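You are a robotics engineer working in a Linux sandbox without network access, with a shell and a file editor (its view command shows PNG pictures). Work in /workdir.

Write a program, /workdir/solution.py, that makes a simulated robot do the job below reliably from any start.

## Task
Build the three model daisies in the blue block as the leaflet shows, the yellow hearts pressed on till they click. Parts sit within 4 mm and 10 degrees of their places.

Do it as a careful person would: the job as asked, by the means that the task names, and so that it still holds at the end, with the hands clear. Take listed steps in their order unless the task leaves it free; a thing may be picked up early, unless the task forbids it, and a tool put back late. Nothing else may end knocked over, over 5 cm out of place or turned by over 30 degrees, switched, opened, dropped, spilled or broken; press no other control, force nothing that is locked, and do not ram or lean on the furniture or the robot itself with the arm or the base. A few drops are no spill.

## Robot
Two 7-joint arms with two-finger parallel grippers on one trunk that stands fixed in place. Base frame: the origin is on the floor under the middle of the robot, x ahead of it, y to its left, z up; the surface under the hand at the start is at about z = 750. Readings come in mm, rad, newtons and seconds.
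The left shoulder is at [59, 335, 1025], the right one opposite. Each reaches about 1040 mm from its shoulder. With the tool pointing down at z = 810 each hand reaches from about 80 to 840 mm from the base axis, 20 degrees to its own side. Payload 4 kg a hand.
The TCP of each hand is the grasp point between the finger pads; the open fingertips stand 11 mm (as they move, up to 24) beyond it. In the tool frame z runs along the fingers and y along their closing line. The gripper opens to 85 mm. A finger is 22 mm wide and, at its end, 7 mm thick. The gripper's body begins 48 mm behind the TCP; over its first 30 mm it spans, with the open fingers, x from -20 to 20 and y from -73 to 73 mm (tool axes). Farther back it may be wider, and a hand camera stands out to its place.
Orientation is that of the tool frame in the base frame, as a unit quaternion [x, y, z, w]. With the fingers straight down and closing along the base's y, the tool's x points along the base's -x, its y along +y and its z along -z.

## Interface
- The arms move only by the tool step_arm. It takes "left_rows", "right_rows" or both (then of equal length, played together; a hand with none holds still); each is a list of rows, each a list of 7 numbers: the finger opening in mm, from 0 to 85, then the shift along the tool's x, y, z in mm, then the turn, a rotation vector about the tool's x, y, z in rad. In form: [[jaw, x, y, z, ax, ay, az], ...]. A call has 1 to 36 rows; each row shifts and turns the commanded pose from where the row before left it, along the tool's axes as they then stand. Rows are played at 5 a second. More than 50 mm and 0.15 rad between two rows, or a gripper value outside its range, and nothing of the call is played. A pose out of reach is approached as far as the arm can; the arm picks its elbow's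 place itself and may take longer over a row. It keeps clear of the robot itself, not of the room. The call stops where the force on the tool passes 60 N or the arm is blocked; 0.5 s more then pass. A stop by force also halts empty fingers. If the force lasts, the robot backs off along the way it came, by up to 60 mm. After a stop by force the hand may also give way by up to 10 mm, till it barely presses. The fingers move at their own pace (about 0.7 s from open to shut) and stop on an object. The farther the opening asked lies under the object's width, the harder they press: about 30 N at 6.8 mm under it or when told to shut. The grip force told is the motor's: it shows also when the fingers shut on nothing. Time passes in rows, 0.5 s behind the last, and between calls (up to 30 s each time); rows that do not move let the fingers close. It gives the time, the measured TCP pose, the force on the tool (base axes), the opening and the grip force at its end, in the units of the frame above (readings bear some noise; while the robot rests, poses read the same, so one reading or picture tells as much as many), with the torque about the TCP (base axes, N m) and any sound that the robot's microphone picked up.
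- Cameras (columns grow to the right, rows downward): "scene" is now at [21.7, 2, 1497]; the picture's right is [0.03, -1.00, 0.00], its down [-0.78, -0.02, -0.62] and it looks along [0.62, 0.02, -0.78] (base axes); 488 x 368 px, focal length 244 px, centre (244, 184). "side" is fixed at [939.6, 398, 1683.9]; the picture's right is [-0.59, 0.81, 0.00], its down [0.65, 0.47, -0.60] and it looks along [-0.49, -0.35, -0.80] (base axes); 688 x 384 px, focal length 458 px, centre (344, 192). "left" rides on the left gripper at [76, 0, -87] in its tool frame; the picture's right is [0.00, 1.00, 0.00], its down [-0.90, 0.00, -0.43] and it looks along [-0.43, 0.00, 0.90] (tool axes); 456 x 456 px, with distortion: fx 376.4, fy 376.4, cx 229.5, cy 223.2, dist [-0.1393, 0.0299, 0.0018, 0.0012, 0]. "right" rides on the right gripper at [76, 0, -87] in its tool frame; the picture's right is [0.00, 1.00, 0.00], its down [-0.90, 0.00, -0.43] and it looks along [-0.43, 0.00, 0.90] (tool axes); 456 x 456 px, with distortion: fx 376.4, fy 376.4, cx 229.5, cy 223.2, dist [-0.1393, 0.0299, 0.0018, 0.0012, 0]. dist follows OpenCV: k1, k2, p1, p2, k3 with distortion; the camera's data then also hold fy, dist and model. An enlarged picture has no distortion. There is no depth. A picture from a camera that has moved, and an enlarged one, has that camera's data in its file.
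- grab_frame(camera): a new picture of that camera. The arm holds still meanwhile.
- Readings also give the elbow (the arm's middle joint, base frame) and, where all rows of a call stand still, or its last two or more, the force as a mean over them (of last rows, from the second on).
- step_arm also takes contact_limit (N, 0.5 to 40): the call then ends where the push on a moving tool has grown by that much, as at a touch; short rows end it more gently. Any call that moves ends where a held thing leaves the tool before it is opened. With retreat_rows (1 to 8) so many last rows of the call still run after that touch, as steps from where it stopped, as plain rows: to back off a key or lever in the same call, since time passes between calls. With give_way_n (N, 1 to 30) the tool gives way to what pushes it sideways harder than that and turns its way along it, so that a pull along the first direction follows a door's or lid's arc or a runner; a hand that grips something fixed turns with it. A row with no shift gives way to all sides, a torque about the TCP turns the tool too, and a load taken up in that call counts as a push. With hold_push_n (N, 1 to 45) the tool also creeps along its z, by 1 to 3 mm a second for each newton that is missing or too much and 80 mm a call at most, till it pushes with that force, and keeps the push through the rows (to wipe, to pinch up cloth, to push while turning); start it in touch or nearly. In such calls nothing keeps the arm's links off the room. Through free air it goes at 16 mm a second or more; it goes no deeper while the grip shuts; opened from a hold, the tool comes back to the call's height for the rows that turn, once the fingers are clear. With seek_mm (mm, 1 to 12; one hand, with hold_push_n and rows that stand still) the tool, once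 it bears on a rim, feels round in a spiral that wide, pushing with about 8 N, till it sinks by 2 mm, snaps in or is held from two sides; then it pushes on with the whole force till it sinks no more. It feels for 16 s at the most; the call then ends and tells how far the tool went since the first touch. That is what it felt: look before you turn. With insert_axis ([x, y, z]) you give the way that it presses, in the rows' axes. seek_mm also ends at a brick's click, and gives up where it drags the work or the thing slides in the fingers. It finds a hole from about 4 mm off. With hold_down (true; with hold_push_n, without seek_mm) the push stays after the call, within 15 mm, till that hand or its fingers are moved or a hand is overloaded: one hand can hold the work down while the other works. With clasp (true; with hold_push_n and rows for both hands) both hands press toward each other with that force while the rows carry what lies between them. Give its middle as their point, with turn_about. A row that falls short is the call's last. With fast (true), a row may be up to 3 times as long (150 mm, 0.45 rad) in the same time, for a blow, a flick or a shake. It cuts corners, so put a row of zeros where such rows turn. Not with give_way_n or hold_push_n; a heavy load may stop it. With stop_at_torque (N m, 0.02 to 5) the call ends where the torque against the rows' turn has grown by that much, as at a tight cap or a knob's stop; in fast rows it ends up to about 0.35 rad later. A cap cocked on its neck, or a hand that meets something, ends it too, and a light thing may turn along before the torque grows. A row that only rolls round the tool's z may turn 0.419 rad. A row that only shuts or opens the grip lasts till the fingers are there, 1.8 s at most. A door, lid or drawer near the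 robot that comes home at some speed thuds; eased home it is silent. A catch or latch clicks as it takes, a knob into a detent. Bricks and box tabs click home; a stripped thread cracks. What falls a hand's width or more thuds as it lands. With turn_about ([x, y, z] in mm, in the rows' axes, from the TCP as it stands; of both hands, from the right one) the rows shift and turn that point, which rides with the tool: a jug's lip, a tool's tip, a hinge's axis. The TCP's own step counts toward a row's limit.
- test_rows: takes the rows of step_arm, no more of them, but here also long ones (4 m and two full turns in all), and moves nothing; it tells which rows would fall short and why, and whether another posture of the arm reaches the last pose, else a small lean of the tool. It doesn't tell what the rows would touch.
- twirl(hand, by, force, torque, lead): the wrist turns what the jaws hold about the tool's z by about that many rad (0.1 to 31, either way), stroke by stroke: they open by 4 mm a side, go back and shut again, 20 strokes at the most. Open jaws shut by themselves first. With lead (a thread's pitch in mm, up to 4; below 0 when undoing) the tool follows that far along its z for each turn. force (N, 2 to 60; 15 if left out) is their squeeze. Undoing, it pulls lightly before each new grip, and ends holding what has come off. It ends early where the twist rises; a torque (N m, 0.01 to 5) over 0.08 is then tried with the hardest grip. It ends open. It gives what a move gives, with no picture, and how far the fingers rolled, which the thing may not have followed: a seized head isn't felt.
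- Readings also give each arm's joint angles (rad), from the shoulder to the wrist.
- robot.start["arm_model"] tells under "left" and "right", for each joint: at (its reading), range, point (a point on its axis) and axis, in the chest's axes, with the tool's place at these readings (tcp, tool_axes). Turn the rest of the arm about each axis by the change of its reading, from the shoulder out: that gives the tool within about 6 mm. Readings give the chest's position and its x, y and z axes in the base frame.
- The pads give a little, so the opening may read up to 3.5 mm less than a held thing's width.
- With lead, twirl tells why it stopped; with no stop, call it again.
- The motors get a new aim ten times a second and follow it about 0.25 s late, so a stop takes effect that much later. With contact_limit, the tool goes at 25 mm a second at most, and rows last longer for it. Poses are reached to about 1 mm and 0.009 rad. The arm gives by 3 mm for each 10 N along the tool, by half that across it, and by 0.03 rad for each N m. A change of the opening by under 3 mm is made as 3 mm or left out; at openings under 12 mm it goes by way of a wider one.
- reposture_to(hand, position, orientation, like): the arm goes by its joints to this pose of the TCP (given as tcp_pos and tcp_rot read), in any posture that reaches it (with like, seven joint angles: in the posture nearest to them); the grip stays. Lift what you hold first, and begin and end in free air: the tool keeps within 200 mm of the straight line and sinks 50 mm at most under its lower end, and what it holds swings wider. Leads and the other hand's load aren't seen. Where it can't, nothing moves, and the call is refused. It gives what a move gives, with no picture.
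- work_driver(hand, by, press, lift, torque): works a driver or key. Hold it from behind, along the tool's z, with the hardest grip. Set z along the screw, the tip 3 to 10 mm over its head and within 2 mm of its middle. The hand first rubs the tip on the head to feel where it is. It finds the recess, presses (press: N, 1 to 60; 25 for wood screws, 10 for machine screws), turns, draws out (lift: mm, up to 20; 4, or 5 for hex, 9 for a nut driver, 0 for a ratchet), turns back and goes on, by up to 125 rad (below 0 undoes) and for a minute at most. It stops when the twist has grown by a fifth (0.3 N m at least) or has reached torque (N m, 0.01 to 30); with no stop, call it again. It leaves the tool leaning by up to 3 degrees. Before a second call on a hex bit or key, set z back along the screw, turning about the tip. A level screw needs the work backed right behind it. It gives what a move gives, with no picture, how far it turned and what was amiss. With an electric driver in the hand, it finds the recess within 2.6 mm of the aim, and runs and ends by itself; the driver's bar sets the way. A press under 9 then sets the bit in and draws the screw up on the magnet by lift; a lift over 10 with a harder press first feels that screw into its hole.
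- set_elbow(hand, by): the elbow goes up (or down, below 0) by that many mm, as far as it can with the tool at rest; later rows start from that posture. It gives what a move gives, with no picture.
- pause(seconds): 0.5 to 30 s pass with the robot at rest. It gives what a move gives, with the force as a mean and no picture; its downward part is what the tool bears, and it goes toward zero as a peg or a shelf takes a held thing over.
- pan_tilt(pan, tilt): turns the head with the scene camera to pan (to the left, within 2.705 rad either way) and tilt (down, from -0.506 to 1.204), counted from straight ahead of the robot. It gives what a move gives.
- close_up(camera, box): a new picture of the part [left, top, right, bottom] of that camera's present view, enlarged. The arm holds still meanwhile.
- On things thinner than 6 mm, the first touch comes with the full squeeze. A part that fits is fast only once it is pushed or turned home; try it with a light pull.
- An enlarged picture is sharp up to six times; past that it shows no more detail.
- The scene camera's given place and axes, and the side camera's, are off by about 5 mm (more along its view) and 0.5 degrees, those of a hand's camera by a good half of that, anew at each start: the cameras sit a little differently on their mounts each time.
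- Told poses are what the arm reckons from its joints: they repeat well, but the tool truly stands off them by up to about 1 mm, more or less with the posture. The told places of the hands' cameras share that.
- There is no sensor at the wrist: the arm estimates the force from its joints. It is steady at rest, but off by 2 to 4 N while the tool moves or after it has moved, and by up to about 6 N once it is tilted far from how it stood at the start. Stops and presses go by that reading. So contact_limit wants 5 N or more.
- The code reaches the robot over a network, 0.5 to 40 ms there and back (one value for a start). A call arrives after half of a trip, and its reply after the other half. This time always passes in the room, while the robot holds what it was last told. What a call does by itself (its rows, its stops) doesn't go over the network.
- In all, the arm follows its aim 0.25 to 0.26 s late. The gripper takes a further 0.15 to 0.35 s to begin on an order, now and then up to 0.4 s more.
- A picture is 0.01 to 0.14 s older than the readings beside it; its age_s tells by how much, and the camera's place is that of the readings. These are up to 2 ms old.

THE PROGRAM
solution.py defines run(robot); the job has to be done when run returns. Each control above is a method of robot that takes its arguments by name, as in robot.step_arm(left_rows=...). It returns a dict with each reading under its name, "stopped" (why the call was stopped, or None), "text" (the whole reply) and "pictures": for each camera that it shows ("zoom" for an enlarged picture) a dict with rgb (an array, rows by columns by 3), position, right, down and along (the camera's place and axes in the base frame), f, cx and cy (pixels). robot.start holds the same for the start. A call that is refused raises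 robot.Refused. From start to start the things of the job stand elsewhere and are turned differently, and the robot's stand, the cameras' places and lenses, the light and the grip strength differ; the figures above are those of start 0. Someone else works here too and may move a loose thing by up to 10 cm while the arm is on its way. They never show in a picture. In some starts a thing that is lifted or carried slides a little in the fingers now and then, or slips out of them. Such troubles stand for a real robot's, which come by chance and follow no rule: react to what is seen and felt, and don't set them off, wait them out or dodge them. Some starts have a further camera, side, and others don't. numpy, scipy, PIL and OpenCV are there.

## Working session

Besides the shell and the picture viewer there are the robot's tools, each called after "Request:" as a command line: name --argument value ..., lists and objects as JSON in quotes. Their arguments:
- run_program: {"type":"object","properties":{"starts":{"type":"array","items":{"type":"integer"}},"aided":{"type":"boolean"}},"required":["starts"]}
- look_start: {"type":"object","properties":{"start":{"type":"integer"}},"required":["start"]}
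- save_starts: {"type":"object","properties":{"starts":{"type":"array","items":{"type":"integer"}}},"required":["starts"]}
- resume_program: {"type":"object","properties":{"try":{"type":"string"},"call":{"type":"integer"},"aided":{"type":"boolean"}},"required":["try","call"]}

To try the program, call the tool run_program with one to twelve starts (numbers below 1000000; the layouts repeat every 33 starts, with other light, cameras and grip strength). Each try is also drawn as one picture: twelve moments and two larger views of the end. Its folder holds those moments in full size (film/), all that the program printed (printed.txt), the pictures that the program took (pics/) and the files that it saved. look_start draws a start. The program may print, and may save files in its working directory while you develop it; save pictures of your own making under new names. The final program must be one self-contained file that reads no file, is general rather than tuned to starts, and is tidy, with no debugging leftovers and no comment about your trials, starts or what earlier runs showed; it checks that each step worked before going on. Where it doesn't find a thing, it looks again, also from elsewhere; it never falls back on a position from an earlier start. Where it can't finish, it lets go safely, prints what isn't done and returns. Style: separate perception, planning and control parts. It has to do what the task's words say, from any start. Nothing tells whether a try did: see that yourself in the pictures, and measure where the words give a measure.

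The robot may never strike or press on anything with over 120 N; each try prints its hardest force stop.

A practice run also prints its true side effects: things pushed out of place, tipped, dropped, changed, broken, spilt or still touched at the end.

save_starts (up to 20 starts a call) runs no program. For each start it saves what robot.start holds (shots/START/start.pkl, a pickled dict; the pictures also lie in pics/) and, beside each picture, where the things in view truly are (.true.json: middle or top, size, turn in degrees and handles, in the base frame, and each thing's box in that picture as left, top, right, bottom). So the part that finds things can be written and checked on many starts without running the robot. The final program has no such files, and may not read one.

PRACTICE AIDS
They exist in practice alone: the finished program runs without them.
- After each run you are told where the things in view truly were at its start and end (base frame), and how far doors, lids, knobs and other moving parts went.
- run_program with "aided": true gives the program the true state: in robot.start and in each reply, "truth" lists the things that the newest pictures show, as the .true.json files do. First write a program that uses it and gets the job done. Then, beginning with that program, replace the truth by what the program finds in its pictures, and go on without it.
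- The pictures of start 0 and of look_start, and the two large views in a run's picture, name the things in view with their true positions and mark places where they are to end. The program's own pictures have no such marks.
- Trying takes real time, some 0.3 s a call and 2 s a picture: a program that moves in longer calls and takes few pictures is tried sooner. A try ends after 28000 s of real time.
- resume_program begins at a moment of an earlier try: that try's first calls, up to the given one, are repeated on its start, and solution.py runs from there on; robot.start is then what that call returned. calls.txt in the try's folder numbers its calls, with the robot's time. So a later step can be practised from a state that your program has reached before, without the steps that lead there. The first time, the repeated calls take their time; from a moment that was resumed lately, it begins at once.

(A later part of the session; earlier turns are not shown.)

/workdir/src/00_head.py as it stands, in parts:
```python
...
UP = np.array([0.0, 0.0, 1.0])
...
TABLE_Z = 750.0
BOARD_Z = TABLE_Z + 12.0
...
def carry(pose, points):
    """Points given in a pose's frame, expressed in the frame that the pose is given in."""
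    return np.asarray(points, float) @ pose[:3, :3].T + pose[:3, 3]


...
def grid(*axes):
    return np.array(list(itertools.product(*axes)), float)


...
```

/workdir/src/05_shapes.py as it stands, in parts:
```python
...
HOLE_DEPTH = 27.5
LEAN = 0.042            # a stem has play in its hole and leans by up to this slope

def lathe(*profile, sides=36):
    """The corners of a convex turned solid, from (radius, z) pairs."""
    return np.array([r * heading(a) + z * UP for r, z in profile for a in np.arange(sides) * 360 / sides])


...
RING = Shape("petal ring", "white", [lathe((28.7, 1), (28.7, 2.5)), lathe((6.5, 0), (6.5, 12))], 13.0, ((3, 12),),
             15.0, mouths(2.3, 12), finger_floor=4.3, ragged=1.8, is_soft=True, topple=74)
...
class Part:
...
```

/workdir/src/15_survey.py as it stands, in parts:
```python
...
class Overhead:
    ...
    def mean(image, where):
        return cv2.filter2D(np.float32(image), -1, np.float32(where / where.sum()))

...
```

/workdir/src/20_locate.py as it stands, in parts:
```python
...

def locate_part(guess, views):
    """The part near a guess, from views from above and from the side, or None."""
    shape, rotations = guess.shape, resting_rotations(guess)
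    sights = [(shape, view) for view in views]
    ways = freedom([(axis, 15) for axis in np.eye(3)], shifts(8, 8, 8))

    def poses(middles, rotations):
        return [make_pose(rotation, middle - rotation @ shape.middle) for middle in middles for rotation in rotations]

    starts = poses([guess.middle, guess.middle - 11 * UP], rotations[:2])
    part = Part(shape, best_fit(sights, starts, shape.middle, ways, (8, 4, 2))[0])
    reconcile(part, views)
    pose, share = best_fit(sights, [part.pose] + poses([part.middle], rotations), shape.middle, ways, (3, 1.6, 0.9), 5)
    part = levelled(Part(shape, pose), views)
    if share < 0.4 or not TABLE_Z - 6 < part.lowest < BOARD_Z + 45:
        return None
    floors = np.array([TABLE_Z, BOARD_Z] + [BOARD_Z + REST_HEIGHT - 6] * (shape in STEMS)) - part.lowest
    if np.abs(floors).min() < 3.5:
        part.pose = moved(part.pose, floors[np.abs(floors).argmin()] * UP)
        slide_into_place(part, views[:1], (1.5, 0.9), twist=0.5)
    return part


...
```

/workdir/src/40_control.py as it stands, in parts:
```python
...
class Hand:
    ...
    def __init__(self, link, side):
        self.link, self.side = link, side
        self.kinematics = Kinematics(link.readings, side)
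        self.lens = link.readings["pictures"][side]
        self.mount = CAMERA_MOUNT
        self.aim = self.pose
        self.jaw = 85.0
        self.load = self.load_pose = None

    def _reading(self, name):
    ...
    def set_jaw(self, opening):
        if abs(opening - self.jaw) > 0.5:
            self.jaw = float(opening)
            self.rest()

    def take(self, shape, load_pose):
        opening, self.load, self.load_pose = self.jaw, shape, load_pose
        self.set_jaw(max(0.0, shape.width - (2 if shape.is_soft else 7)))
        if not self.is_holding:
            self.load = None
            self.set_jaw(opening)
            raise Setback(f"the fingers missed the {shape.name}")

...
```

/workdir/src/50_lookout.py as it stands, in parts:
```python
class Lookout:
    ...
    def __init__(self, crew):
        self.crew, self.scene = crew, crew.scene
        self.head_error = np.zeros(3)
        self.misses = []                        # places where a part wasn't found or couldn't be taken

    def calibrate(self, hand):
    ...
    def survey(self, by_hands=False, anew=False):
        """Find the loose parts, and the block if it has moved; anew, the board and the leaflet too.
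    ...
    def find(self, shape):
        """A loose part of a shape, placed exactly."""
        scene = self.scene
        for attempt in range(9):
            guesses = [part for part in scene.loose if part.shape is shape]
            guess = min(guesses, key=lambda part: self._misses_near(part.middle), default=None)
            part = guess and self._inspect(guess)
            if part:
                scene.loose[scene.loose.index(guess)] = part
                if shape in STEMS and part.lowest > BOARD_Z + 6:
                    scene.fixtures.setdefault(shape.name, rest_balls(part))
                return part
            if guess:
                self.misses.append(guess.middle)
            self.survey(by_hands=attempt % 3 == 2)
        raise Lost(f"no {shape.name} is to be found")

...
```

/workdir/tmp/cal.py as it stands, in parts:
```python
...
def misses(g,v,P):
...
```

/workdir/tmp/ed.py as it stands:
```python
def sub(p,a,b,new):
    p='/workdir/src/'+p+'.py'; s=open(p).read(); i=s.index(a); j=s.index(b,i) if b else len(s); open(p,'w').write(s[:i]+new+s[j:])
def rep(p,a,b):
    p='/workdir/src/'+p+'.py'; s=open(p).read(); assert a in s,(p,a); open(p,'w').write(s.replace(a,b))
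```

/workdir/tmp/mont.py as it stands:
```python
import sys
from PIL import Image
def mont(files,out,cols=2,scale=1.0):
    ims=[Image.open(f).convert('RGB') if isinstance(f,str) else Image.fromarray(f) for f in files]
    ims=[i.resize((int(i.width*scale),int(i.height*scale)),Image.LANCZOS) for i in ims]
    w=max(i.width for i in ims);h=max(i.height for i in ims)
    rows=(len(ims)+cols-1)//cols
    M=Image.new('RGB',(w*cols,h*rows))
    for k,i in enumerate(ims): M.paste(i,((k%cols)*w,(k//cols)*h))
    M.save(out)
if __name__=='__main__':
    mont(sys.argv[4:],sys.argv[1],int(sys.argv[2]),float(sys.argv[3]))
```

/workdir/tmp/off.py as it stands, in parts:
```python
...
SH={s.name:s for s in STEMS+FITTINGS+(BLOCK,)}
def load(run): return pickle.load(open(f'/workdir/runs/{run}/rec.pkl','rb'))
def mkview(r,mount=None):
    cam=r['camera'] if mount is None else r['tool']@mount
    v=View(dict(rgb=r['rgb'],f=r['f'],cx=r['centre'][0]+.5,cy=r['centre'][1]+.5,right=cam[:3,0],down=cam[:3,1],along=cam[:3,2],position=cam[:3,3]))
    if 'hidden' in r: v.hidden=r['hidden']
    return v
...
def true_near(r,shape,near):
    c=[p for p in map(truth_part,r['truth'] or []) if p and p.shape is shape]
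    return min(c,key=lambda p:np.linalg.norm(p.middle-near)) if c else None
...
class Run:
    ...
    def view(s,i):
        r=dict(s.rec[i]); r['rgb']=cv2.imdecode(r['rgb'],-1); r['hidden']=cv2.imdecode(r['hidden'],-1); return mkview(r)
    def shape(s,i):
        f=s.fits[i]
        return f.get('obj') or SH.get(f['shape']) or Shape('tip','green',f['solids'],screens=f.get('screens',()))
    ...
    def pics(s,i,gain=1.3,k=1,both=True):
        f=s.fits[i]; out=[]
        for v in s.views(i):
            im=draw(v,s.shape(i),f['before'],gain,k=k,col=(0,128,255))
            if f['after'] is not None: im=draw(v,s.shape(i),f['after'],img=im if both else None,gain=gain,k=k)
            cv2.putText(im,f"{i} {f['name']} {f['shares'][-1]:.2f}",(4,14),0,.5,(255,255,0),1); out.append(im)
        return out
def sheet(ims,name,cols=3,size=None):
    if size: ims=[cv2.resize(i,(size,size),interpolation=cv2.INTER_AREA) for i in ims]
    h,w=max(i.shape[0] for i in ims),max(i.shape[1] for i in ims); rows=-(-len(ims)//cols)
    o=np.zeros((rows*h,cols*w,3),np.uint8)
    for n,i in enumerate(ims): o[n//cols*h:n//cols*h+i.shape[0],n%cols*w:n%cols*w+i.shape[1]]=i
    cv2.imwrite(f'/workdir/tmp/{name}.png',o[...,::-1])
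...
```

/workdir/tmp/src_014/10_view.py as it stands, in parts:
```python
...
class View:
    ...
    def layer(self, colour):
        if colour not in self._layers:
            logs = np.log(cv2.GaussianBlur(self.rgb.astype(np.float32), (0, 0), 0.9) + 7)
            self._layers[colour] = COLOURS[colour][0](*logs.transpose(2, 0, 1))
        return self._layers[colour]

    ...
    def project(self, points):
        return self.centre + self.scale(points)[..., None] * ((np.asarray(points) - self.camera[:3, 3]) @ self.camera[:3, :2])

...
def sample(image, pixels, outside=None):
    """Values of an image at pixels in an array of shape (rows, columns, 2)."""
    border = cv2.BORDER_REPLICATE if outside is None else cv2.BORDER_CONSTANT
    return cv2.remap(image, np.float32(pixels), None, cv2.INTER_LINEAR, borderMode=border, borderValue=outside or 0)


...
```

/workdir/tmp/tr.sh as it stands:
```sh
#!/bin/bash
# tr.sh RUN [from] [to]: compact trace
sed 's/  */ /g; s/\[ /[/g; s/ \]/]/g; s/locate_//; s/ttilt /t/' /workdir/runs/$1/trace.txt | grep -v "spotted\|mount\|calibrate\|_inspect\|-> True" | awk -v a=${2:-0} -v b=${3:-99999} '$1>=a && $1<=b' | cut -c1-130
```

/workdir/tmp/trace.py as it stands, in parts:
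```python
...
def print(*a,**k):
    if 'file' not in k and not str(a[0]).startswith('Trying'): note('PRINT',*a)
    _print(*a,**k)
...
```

View /workdir/tmp/show.png

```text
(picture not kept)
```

```bash
cd /workdir && cat src/15_survey.py
```

```text
# ======================================================================================================
# Perception: what lies where on the table
# ======================================================================================================

WORK_AREA = np.array([[130.0, -620.0], [900.0, 620.0]])


class Overhead:
    """Views laid out on a plane just over the board, one pixel to the mm; rows run along x, columns along y."""

    def __init__(self, views, area, masked=()):
        self.corner = np.r_[np.round(area[0]), BOARD_Z + 4]
        points = self.corner + np.stack([*np.indices(np.int32(area[1] - area[0])), np.zeros(np.int32(area[1] - area[0]))], 2)
        rgb, inset = np.full(points.shape, 120, np.uint8), np.zeros(points.shape[:2])
        for view in views:
            pixels = view.project(points)
            hidden = cv2.dilate(view.cover(masked) | view.hidden, np.ones((7, 7)))
            margin = np.minimum(pixels, np.array(hidden.shape[::-1]) - 1 - pixels).min(2) * (sample(hidden, pixels) == 0)
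            smooth = cv2.GaussianBlur(view.rgb, (0, 0), 0.35 * max(1.0, view.scale(points.mean((0, 1)))))
            rgb[margin > inset] = sample(smooth, pixels)[margin > inset]
            inset = np.maximum(inset, margin)
        self.seen = inset > 0
        self.red, self.green, self.blue = np.log(cv2.GaussianBlur(rgb.astype(np.float32), (0, 0), 0.7) + 7).transpose(2, 0, 1)

    def blobs(self, mask, least_area, opening=2):
        """The connected patches of a mask as arrays of points, the largest first."""
        mask = cv2.morphologyEx(np.uint8(mask & self.seen), cv2.MORPH_OPEN, np.ones((opening, opening)))
        count, labels, stats, _ = cv2.connectedComponentsWithStats(mask)
        large = sorted((i for i in range(1, count) if stats[i, 4] >= least_area), key=lambda i: -stats[i, 4])
        return [self.corner + np.pad(np.argwhere(labels == i), ((0, 0), (0, 1))) for i in large]


def bounding_box(points):
    """The tightest rectangle round points on a level: its pose, with x along it, its length and its width."""
    centre, (length, width), angle = cv2.minAreaRect(np.float32(points[:, :2]))
    if length < width:
        length, width, angle = width, length, angle + 90
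    return make_pose(turn(UP, angle % 180), (*centre, points[0, 2])), length, width


def slide_into_place(part, views, reaches, give=12.0, twist=5.0):
    """Fit a thing that stands flat."""
    ways = freedom([(UP, twist)], [((1, 0, 0), give), ((0, 1, 0), give)])
    part.pose = fit([(part.shape, view) for view in views], part.pose, part.middle, ways, reaches)


def spot_block(overhead, views):
    blueness = overhead.blue - overhead.red
    for least in (0.2, 0.1, 0.3):
        for blob in overhead.blobs((blueness > least) & (overhead.blue > overhead.green), 9000, 5):
            pose, length, width = bounding_box(blob)
            if 220 < length < 275 and 70 < width < 125:
                sight = unit(pose[:3, 3] - views[0].camera[:3, 3])
                block = Part(BLOCK, make_pose(pose[:3, :3], pose[:3, 3] + sight * 16 / sight[2]))
                block.pose[2, 3] = BOARD_Z
                slide_into_place(block, views, (12, 6, 3))
                return block
    return None


def spot_board(overhead, views, block):
    """The wooden board round the block."""
    warmth = overhead.red - overhead.blue
    row, column = np.int32(block.middle - overhead.corner)[:2]
    around = warmth[max(0, row - 150):row + 30, max(0, column - 230):column + 230]
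    wood = np.percentile(around, 60)
    for blob in overhead.blobs((warmth > wood - 0.2) & (warmth < wood + 0.5), 40000, 9):
        if np.linalg.norm(blob - block.middle, axis=1).min() < 110:
            mask = np.zeros(warmth.shape, np.uint8)
            mask[tuple(np.int32(blob - overhead.corner).T[:2])] = 1
            pose, _, width = bounding_box(np.vstack(overhead.blobs(mask > 0, 1, 35) or [blob]))
            middle = carry(pose, (0, width / 2 - BOARD.bounds[1][1], 0))        # the leaflet hides the far edge
            board = Part(BOARD, make_pose(pose[:3, :3], (*middle[:2], TABLE_Z)))
            slide_into_place(board, views, (20, 10, 5), give=20)
            return board, wood
    return None, wood


def spot_leaflet(overhead, views, board, wood):
    """The leaflet, by its foot: the largest pale patch on the board."""
    pale = (np.abs(overhead.red - overhead.blue - wood + 0.45) < 0.22) & overhead.seen
    points = carry(inverse(board.pose), overhead.corner + np.pad(np.argwhere(pale), ((0, 0), (0, 1))))
    pale[pale] = np.all(np.abs(points[:, :2]) < BOARD.bounds[1][:2] - 12, axis=1)
    blobs = overhead.blobs(cv2.morphologyEx(np.uint8(pale), cv2.MORPH_CLOSE, np.ones((9, 9))) > 0, 6000, 5)
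    if not blobs:
        return None
    along, back = carry(inverse(board.pose), blobs[0])[:, :2].T * [[1], [-1]]
    rows = np.round(back - back.min()).astype(int)
    foot = back.min() + np.argmax(np.bincount(rows) > 150)
    ends = np.percentile(along[(back > foot) & (back < foot + 15)], (0, 100))
    leaflet = Part(LEAFLET, board.pose @ make_pose(None, (ends.mean(), -foot, BOARD_Z - TABLE_Z)))
    slide_into_place(leaflet, views, (10, 5, 3))
    return leaflet


def lying(shape, middle, yaw):
    """A part as it most likely lies: a stem on its rests, anything else upright."""
    rotation = turn(UP, yaw) @ turn((0, 1, 0), 90 if shape in STEMS else 0)
    height = REST_HEIGHT if shape in STEMS else shape.height / 2
    return Part(shape, make_pose(rotation, (*middle[:2], BOARD_Z + height) - rotation @ shape.middle))


def stem_in(blob, axis, eye):
    """The stem whose shaft, without the thin peg, makes this blob."""
    along = (blob - blob.mean(0)) @ axis
    widths = np.convolve(np.bincount(np.int32(along - along.min())), np.ones(5), "same")
    ends = along.min() + np.flatnonzero(widths > 0.68 * np.median(widths))[[0, -1]]
    middle = blob.mean(0) + ends.mean() * axis
    nearer = (BOARD_Z + REST_HEIGHT - middle[2]) / (eye[2] - middle[2])
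    shape = min(STEMS, key=lambda stem: abs(stem.height - CALYX.seat - np.ptp(ends) * (1 - nearer)))
    return lying(shape, middle + nearer * (eye - middle), azimuth(axis))


def spot_coloured(overhead, eye):
    """The green and yellow parts on an overhead map that was seen from the place eye."""
    red, green, blue = overhead.red, overhead.green, overhead.blue
    parts = []
    for blob in overhead.blobs(np.minimum(green - red, green - blue) > 0.2, 70):
        pose, length, width = bounding_box(blob)
        axis = np.linalg.svd(blob - blob.mean(0), full_matrices=False)[2][0]
        if length > 100 and len(blob) < 11.5 * length:
            parts.append(stem_in(blob, axis, eye))
        elif length > 38 and len(blob) > 250:
            parts.append(lying(LEAF, blob.mean(0), azimuth(axis)))
        elif length <= 38 and width > 8:
            parts.append(lying(CALYX, pose[:3, 3], 0))
    for blob in overhead.blobs((green - blue > 0.9) & (red > green), 130, 4):
        if len(blob) < 1300:
            parts.append(lying(HEART, blob.mean(0), 0))
    return parts


def spot_rings(overhead):
    """Evenly pale discs with the lines of petals in them, the clearest first."""
    rows, columns = np.indices((81, 81)) - 40
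    radius, sector = np.hypot(rows, columns), np.int32(np.arctan2(rows, columns) % (2 * np.pi) / (np.pi / 4))

    def mean(image, where):
        return cv2.filter2D(np.float32(image), -1, np.float32(where / where.sum()))

    def sectors(inner, outer):
        return np.array([mean(overhead.blue, (radius > inner) & (radius < outer) & (sector == k)) for k in range(8)])

    steps = np.sort(mean(overhead.blue, radius < 20) - sectors(33, 38), axis=0)
    grain = mean(np.abs(overhead.blue - cv2.GaussianBlur(overhead.blue, (0, 0), 2.5)), radius < 17)
    tint = mean(np.abs(overhead.red - overhead.blue) + np.abs(overhead.red - overhead.green), radius < 20)
    score = np.minimum(steps[1] + 0.5 * steps[2:5].mean(0), 20 * grain)
    score *= (tint < 0.42) & (mean(overhead.seen, radius < 22) > 0.97)
    ranking = score + steps.mean(0) - 2.5 * sectors(14, 24).std(0)
    ranking = cv2.GaussianBlur(np.float32(ranking), (0, 0), 3) * (score > 0.12)
    parts = []
    while ranking.max() > 0.22 and len(parts) < 5:
        row, column = np.unravel_index(ranking.argmax(), ranking.shape)
        parts.append(lying(RING, overhead.corner + (row, column, 0), 0))
        cv2.circle(ranking, (int(column), int(row)), 42, 0, -1)
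    return parts


def spot_parts(views, masked, block):
    """The loose parts, roughly placed. Those that show in front of the block's top lie on it."""
    overhead, eye = Overhead(views, WORK_AREA, masked), np.mean([view.camera[:3, 3] for view in views], axis=0)
    parts = spot_coloured(overhead, eye) + spot_rings(overhead)
    for part in parts:
        rise = (eye - part.middle) * (BLOCK.height + BOARD_Z - part.lowest) / (eye - part.middle)[2]
        if np.all(np.abs(carry(inverse(block.pose), part.middle + rise)[:2]) < BLOCK.bounds[1][:2]):
            part.pose = moved(part.pose, rise)
    return parts
```

```bash
cd /workdir && cat > tmp/t.py <<'EOF'
exec(open('/workdir/tmp/off.py').read())
import os
out=[]
for run in sorted(os.path.basename(d) for d in glob.glob('runs/02[37]_*')+glob.glob('runs/014_*')):
    try: R=Run(run)
    except Exception as e: continue
    for i,f in enumerate(R.fits):
        if f['name']!='locate_part': continue
        sh=SH[f['shape']]; pose=f['after'] if f['after'] is not None else f['before']
        t=true_near(R.rec[f['views'][0]],sh,carry(pose,sh.middle)); err=np.linalg.norm(t.middle-carry(pose,sh.middle)) if t else 999
        out.append(dict(run=run,i=i,shape=sh.name,ok=f['after'] is not None,err=err,share=f['shares'][-1],pose=pose,before=f['before'],views=[R.rec[j] for j in f['views']]))
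pickle.dump(out,open('tmp/parts.pkl','wb'))
for n in SH:
    o=[x for x in out if x['shape']==n]
    if not o: continue
    print(n,'real',np.sort([x['share'] for x in o if x['ok'] and x['err']<10])[:8],len(o),'| false',[(x['run'][4:],x['i'],round(x['share'],2),x['ok'],round(x['err'])) for x in o if not(x['ok'] and x['err']<10) and (x['share']>0.3 or x['err']<25)])
EOF
python3 tmp/t.py
cat > tmp/t8.py <<'EOF'
exec(open('/workdir/tmp/off.py').read())
out=pickle.load(open('tmp/parts.pkl','rb'))
def V(r): r=dict(r); r['rgb']=cv2.imdecode(r['rgb'],-1); r['hidden']=cv2.imdecode(r['hidden'],-1); return mkview(r)
rows=[]
for x in out:
    if x['shape']!='petal ring': continue
    v=V(x['views'][0]); res=[]
    for rad in (22,25,27,28.5):
        px=v.project(carry(x['pose'],lathe((rad,2),sides=360))); pr=sample(v.layer('white'),[px])[0]
        sp=np.abs(np.fft.rfft(pr-pr.mean()))**2; k=8+sp[8:60].argmax(); res.append((k,round(sp[k]/sp[6:].sum(),2)))
    rows.append((x['ok'] and x['err']<10,x['run'][2:],x['i'],res))
for r in rows[::5]+[r for r in rows if not r[0]]: print(int(r[0]),r[1],r[2],*[f'{a}:{b:.2f}' for a,b in r[3]])
EOF
python3 tmp/t8.py
```

```text
short stem real [0.71 0.76 0.8  0.8  0.8  0.82 0.82 0.83] 20 | false []
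tall stem real [0.64 0.67 0.68 0.69 0.7  0.72 0.72 0.73] 20 | false []
medium stem real [0.71 0.73 0.76 0.76 0.77 0.8  0.8  0.81] 20 | false []
leaf pair real [0.72 0.76 0.77 0.78 0.81 0.82 0.83 0.83] 112 | false [('start17', 19, np.float64(0.29), False, 16), ('start17', 39, np.float64(0.37), False, 16), ('start18', 19, np.float64(0.16), False, 17)]
calyx real [0.77 0.8  0.81 0.81 0.85 0.86 0.87 0.87] 80 | false []
petal ring real [0.93 0.96 0.97 0.98 0.99 0.99 1.   1.  ] 82 | false [('start4', 81, np.float64(0.3), False, 200), ('start16', 72, np.float64(0.33), False, 297), ('start13', 78, np.float64(0.74), True, 334), ('start13', 80, np.float64(0.49), False, 159)]
heart real [0.6  0.61 0.62 0.67 0.67 0.72 0.75 0.75] 84 | false []
1 4_start0 70 11:0.26 24:0.42 24:0.46 24:0.76
0 4_start14 73 8:0.09 9:0.12 9:0.06 16:0.07
1 4_start16 73 11:0.29 24:0.32 24:0.51 24:0.77
1 4_start16 99 11:0.25 24:0.36 24:0.47 24:0.74
1 4_start6 87 11:0.36 24:0.22 24:0.47 24:0.78
1 3_start14 59 11:0.14 24:0.16 24:0.48 24:0.79
1 3_start16 58 11:0.18 24:0.39 24:0.47 24:0.76
1 3_start3 62 11:0.34 23:0.24 24:0.49 24:0.78
0 3_start4 70 12:0.13 9:0.13 9:0.11 11:0.11
1 3_start6 73 11:0.36 24:0.22 24:0.45 24:0.77
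1 7_start1 68 11:0.31 24:0.15 24:0.48 24:0.75
1 7_start11 70 11:0.31 24:0.33 24:0.50 24:0.77
1 7_start13 73 11:0.32 24:0.26 24:0.47 24:0.76
0 7_start13 82 10:0.04 10:0.03 10:0.04 10:0.05
1 7_start18 60 11:0.35 24:0.16 24:0.41 24:0.73
1 7_start2 78 11:0.28 24:0.42 24:0.47 24:0.72
1 7_start7 68 11:0.38 23:0.28 24:0.44 24:0.72
0 4_start14 73 8:0.09 9:0.12 9:0.06 16:0.07
0 4_start4 81 10:0.16 14:0.07 12:0.11 8:0.13
0 3_start14 66 9:0.14 9:0.08 11:0.11 11:0.10
0 3_start14 67 11:0.08 10:0.08 10:0.14 10:0.13
0 3_start16 72 8:0.19 17:0.10 8:0.25 8:0.22
0 3_start4 69 8:0.10 8:0.17 8:0.22 9:0.14
0 3_start4 70 12:0.13 9:0.13 9:0.11 11:0.11
0 3_start4 71 11:0.12 9:0.09 8:0.11 15:0.06
0 7_start13 78 9:0.13 11:0.06 9:0.11 11:0.19
0 7_start13 80 8:0.14 8:0.12 9:0.14 9:0.13
0 7_start13 81 10:0.10 9:0.14 8:0.18 8:0.15
0 7_start13 82 10:0.04 10:0.03 10:0.04 10:0.05
0 7_start13 83 8:0.05 9:0.12 12:0.14 12:0.15
0 7_start2 70 15:0.14 10:0.17 10:0.12 9:0.17
```

```bash
cd /workdir && for r in runs/023_* runs/027_*; do echo -n "${r#runs/}: "; tmp/tr.sh ${r#runs/} | grep -A4 "pick petal" | grep "width\|missed" | awk '{printf "%s/%s ", $3, $4}'; echo; done; for r in runs/023_* runs/027_*; do grep -m1 spotted $r/trace.txt | grep -o "[a-z]\{3\}(" | sort | uniq -c | awk '{printf "%s%s ",$2,$1}'; echo; done | sort | uniq -c
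cat > tmp/t.py <<'EOF'
exec(open('/workdir/tmp/off.py').read())
R=Run('027_start17'); R2=Run('027_start18')
sheet(R.pics(19,gain=1)+R.pics(39,gain=1)+R2.pics(19,gain=1),'show',6,size=260)
EOF
python3 tmp/t.py
```

```text
023_start14: the/fingers 12.1/2.6 11.6/1.6 11.6/1.6 
023_start16: 12.1/1.6 12.1/3.2 12.1/2.1 
023_start3: 11.5/2.9 11.8/2.1 11.8/1.7 11.8/2.0 
023_start4: 11.5/1.7 11.5/1.9 11.9/2.2 
023_start6: 11.5/1.5 12.0/2.5 11.5/3.8 
023_start9: 11.6/3.1 11.9/2.3 11.9/2.7 
027_start1: 12.0/3.4 12.0/2.4 12.0/2.7 
027_start11: 11.5/2.5 the/fingers 9.7/33.4 11.5/3.4 11.5/2.2 
027_start13: 11.8/2.8 11.5/1.3 11.5/4.2 the/fingers 11.8/2.5 
027_start17: 11.6/2.4 11.6/1.8 
027_start18: 11.6/1.2 12.0/3.4 
027_start2: 11.7/0.8 12.0/2.4 12.0/2.4 
027_start5: 12.0/2.3 12.0/3.2 12.0/3.8 
027_start7: 11.5/3.0 11.5/1.8 12.0/3.2 
      2 cal(3 hea(3 lea(3 med(1 pet(3 sho(1 tal(1 
      9 cal(3 hea(3 lea(3 med(1 pet(4 sho(1 tal(1 
      3 cal(3 hea(3 lea(3 med(1 pet(5 sho(1 tal(1 
```

View /workdir/tmp/show.png

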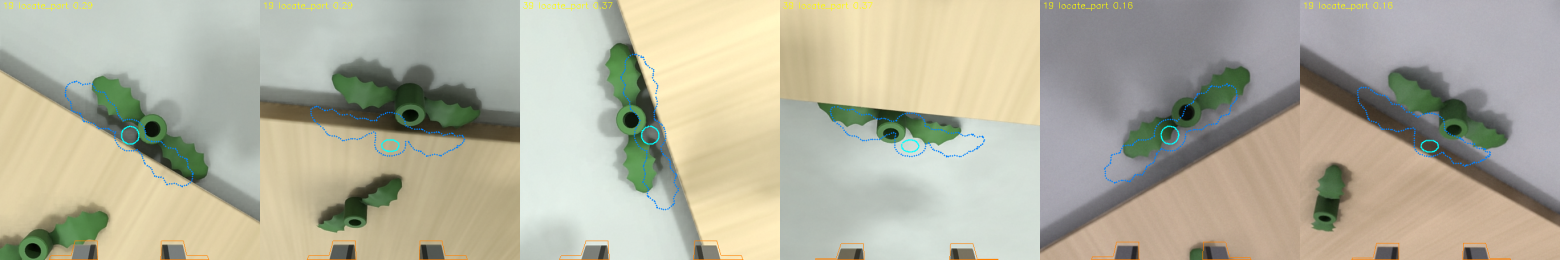

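```bash
cd /workdir && cat > tmp/e1.py <<'EOF'
exec(open('/workdir/tmp/ed.py').read())
rep('20_locate','''def locate_part(guess, views):''','''def shows_petals(ring, view):
    """Whether light and dark take turns round a ring's rim as its petals make them; other pale things have none."""
    rim = view.project(carry(ring.pose, lathe((RING.radius, 2), sides=360)))
    waves = np.abs(np.fft.rfft(sample(view.layer("white"), [rim])[0])) ** 2
    return waves[PETALS] > 0.25 * waves[6:].sum()


def locate_part(guess, views):''')
rep('20_locate','''    starts = poses([guess.middle, guess.middle - 11 * UP], rotations[:2])
''','''    on_table = guess.middle + grid((-9, 0, 9), (-9, 0, 9), [TABLE_Z - BOARD_Z])
    starts = poses([guess.middle], rotations[:2]) + poses(on_table, rotations[:1])
''')
rep('20_locate','''    if share < 0.4 or not TABLE_Z - 6 < part.lowest < BOARD_Z + 45:
        return None
''','''    if share < 0.45 or not TABLE_Z - 6 < part.lowest < BOARD_Z + 45:
        return None
    if shape is RING and not any(shows_petals(part, view) for view in views):
        return None
''')
rep('05_shapes','''LEAN = 0.042 ''','''PETALS = 24
LEAN = 0.042 ''')
rep('50_lookout','''        self.misses = []                        # places where a part wasn't found or couldn't be taken
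''','''        self.misses = []                        # places where a part couldn't be taken; thrice where none was found
''')
rep('50_lookout','''        for attempt in range(9):''','''        for attempt in range(12):''')
rep('50_lookout','''                self.misses.append(guess.middle)
            self.survey(''','''                self.misses += [guess.middle] * 3
            self.survey(''')
rep('40_control','''        self.jaw = 85.0
''','''        self.jaw = 85.0
        self.soft_bite = 2.0                    # the jaws shut by this much under a soft part's width
''')
rep('40_control','''        self.set_jaw(max(0.0, shape.width - (2 if shape.is_soft else 7)))
        if not self.is_holding:
            self.load = None
''','''        self.set_jaw(max(0.0, shape.width - (self.soft_bite if shape.is_soft else 7)))
        if not self.is_holding:
            self.load, self.soft_bite = None, min(2.6, self.soft_bite + 0.1 * shape.is_soft)
''')
EOF
python3 tmp/e1.py
cat > tmp/t8.py <<'EOF'
exec(open('/workdir/tmp/off.py').read())
from multiprocessing import Pool
out=pickle.load(open('tmp/parts.pkl','rb'))
def V(r): r=dict(r); r['rgb']=cv2.imdecode(r['rgb'],-1); r['hidden']=cv2.imdecode(r['hidden'],-1); return mkview(r)
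def one(k):
    x=out[k]; sh=SH[x['shape']]; t0=time.time(); p=locate_part(Part(sh,x['before']),[V(r) for r in x['views']])
    t=true_near(x['views'][0],sh,p.middle if p else carry(x['before'],sh.middle))
    err=np.linalg.norm(t.middle-(p.middle if p else carry(x['before'],sh.middle))) if t else 999
    return k,p is not None,err,p and t and abs(p.tilt-t.truth['tilt']),time.time()-t0
with Pool(2) as P: res=P.map(one,[k for k,x in enumerate(out) if x['run'][:3]!='014'])
for k,ok,err,dt,t in res:
    x=out[k]
    if ok!=x['ok'] or ok and (err>3 or dt>5): print(x['run'],x['i'],x['shape'],'was',x['ok'],round(x['err'],1),'now',ok,round(err,1),dt)
print(len(res),np.mean([r[-1] for r in res]))
EOF
OMP_NUM_THREADS=1 OPENBLAS_NUM_THREADS=1 timeout 570 python3 tmp/t8.py
```

```text
023_start4 62 petal ring was True 3.4 now True 3.3 0.0
023_start4 79 petal ring was True 3.0 now True 3.0 0.5390833013384615
023_start4 93 heart was True 3.3 now True 3.2 0.0
027_start13 78 petal ring was True 333.9 now False 320.0 None
027_start17 19 leaf pair was False 16.1 now True 0.7 1.1647392433044485e-16
027_start17 39 leaf pair was False 16.1 now True 1.3 7.596143306844981e-17
027_start18 19 leaf pair was False 17.1 now True 1.3 4.518530435997428e-17
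285 0.3752459910877964
```

```bash
cd /workdir && tmp/tr.sh 027_start5 505 570 | cut -c1-112; echo; tmp/tr.sh 027_start11 150 205 | cut -c1-112; echo; tmp/tr.sh 027_start5 965 1045 | cut -c1-112;  tmp/tr.sh 027_start1 1120 1165 | cut -c1-112
```

```text
 507.9 part s 1.09 1.14 d [0.2 -1.3 0.] turn 70.5 tilt 0.0 | err [0.1 -1.3 -0.5] t0 [45]
 507.9 deliver calyx@[522.1 320.7 767.5] medium #260
 507.9 pick calyx@[522.1 320.7 767.5] left cost 1.7 tilt 33 
 514.7 relocate s 1.14 d [0.6 0.7 0.] turn 0.0 tilt 0.0 | err [0.6 -0.6 -0.5] t0 [46]
 520.7 width 17.9 25.6
 522.4 load s 0.89 d [-0. 0.1 -0.] turn 0.1 tilt 0.1 | err [0.5 -0.3 -0.2] t0 [47]
 525.7 load s 0.88 d [-0. -0. 0.] turn 0.2 tilt 1.8 | err [0. -0.8 0.] t2 [48]
 525.7 stem s 0.65 d [0.4 -2.6 0.1] turn 1.1 tilt 1.2 [49]
 532.0 feel TOUCH off [1.4 0.6 35.7] F [2.6 1.2 -0.3]
 532.0 -> False
 535.2 load s 0.88 d [0. 0. 0.] turn 0.1 tilt 1.0 | err [-0.1 -0.6 -0.6] t1 [50]
 535.2 stem s 0.67 d [-0.3 -0.1 0.] turn 0.1 tilt 1.1 [51]
 541.5 feel TOUCH off [1.3 -0.4 35.8] F [1.5 2. 1.]
 541.5 -> False
 544.7 load s 0.88 d [0. 0. 0.] turn 0.1 tilt 0.8 | err [0.2 -0.6 -0.7] t1 [52]
 544.7 stem s 0.65 d [-0. 0.4 -0.] turn 0.1 tilt 1.2 [53]
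 550.9 feel TOUCH off [1.5 -0.1 35.6] F [0.4 1.9 -0.3]
 550.9 -> False
 554.1 load s 0.87 d [0. 0. 0.] turn 0.1 tilt 1.1 | err [0.2 -0.9 -0.1] t2 [54]
 554.1 stem s 0.66 d [0.1 -0.4 0.] turn 0.0 tilt 1.1 [55]
 563.0 feel TOUCH off [0.7 -1.5 10.] F [2.5 2. 0.4]

 156.4 relocate s 0.71 d [3.2 -0.2 0.] turn 0.0 tilt 89.9 | err [2. -0.9 -0.1] t90 [14]
 162.0 width 6.8 37.2
 163.7 load s 0.93 d [-0. 2. -0.5] turn 0.2 tilt 89.9 | err [0.8 1.7 -0.8] t90 [15]
 168.6 load s 0.91 d [0. -0.1 -0.2] turn 0.1 tilt 0.2 | err [1. -1.6 -2.4] t0 [16]
 168.6 block s 0.76 d [-1.2 0.8 -0.] turn 0.2 tilt 0.0 | err [-2.4 0.7 -0.] t0 [17]
 174.2 feel TOUCH off [-0.4 -0.2 35.5] F [-0.6 -2.2 -0.2]
 174.2 -> False
 177.0 load s 0.91 d [0. 0. 0.] turn 0.0 tilt 0.2 | err [1.2 -0.9 -2.6] t0 [18]
 177.0 block s 0.81 d [-1.1 0.7 0.] turn 0.3 tilt 0.0 | err [-2.3 0.7 0.] t0 [19]
 182.6 feel TOUCH off [-0.6 0.1 35.8] F [-0.3 -1.5 -0.4]
 182.6 -> False
 185.3 load s 0.90 d [-0. -0. 0.] turn 0.0 tilt 0.2 | err [1.3 -1.5 -2.5] t0 [20]
 185.3 block s 0.93 d [-1.1 0.9 0.] turn 0.2 tilt 0.0 | err [-2.3 0.9 0.] t0 [21]
 190.9 feel TOUCH off [-0.4 0.3 35.5] F [-0.8 -0.7 -0.8]
 190.9 -> False
 193.6 load s 0.91 d [0. 0. -0.] turn 0.0 tilt 0.3 | err [1.5 -1.2 -2.7] t0 [22]
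 193.6 block s 0.77 d [-1.3 0.5 0.] turn 0.1 tilt 0.0 | err [-2.5 0.5 0.] t0 [23]
 202.0 feel TOUCH off [0.7 0. 7.5] F [2. -1.6 1.3]

 968.8 relocate s 0.99 d [-0.1 -0.1 0.] turn 0.0 tilt 0.0 | err [-0.1 -0.9 0.] t0 [97]
 974.8 width 21.6 23.3
 976.5 load s 0.98 d [0.1 0.2 0.] turn 0.0 tilt 0.2 | err [0.1 -0.1 -1.] t0 [98]
 978.0 TEXT ['stopped in row 4 (left hand): the held thing left the tool; the commanded pose is now the measured
 978.0 SETBACK the left hand stopped in row 4 (left hand): the held thing left the tool; the commanded pose is n
 978.0 recover 
 978.0 load s 0.01 0.03 d [0. -0. -0.] turn 0.0 tilt 6.8 | err [18.4 23.2 82.7] t0 [99]
 979.8 SETBACK the heart isn't in the left hand
 979.8 survey 
1003.3 fitted s 0.07 0.08 NONE [100]
1016.2 fitted s 0.04 0.04 NONE [101]
1024.3 fitted s 0.04 0.04 NONE [102]
1037.0 fitted s 0.70 0.70 d [0.7 -0.4 -0.9] turn 7.6 tilt 8.8 | err [0.5 0. -0.5] t2 [103]
1044.5 part s 0.89 0.96 d [-0.5 1.9 0.] turn 160.6 tilt 0.0 | err [-1.1 -0.2 0.] t0 [104]
1044.5 deliver heart@[398.9 -218.2 770.] tall #552
1044.5 pick heart@[398.9 -218.2 770.] left cost 2.0 tilt 33 
1124.5 relocate s 0.98 d [0.7 0.1 0.] turn 0.0 tilt 0.0 | err [0.3 -0.3 0.] t0 [102]
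1130.7 width 20.3 16.6
1132.2 TEXT ['stopped in row 6 (left hand): the held thing left the tool; the commanded pose is now the measured
1132.2 SETBACK the left hand stopped in row 6 (left hand): the held thing left the tool; the commanded pose is n
1132.2 recover 
1132.2 load s 0.02 0.04 d [-0. -0. 0.] turn 0.0 tilt 0.1 | err [-25.6 -51.2 42.4] t90 [103]
1134.1 SETBACK the heart isn't in the left hand
1134.1 survey 
1149.0 part s 0.97 0.98 d [-1.9 2.1 3.] turn 133.9 tilt 90.0 | err [-0.6 1.5 0.] t90 [104]
1149.0 deliver heart@[454.4 -251.5 773.] tall #581
1149.0 pick heart@[454.4 -251.5 773.] right cost 6.7 tilt 62 
1158.2 relocate s 0.94 d [-0. -2.5 0.] turn 0.0 tilt 90.0 | err [-0.6 -1. 0.] t90 [105]
1164.4 width 20.3 16.3
```

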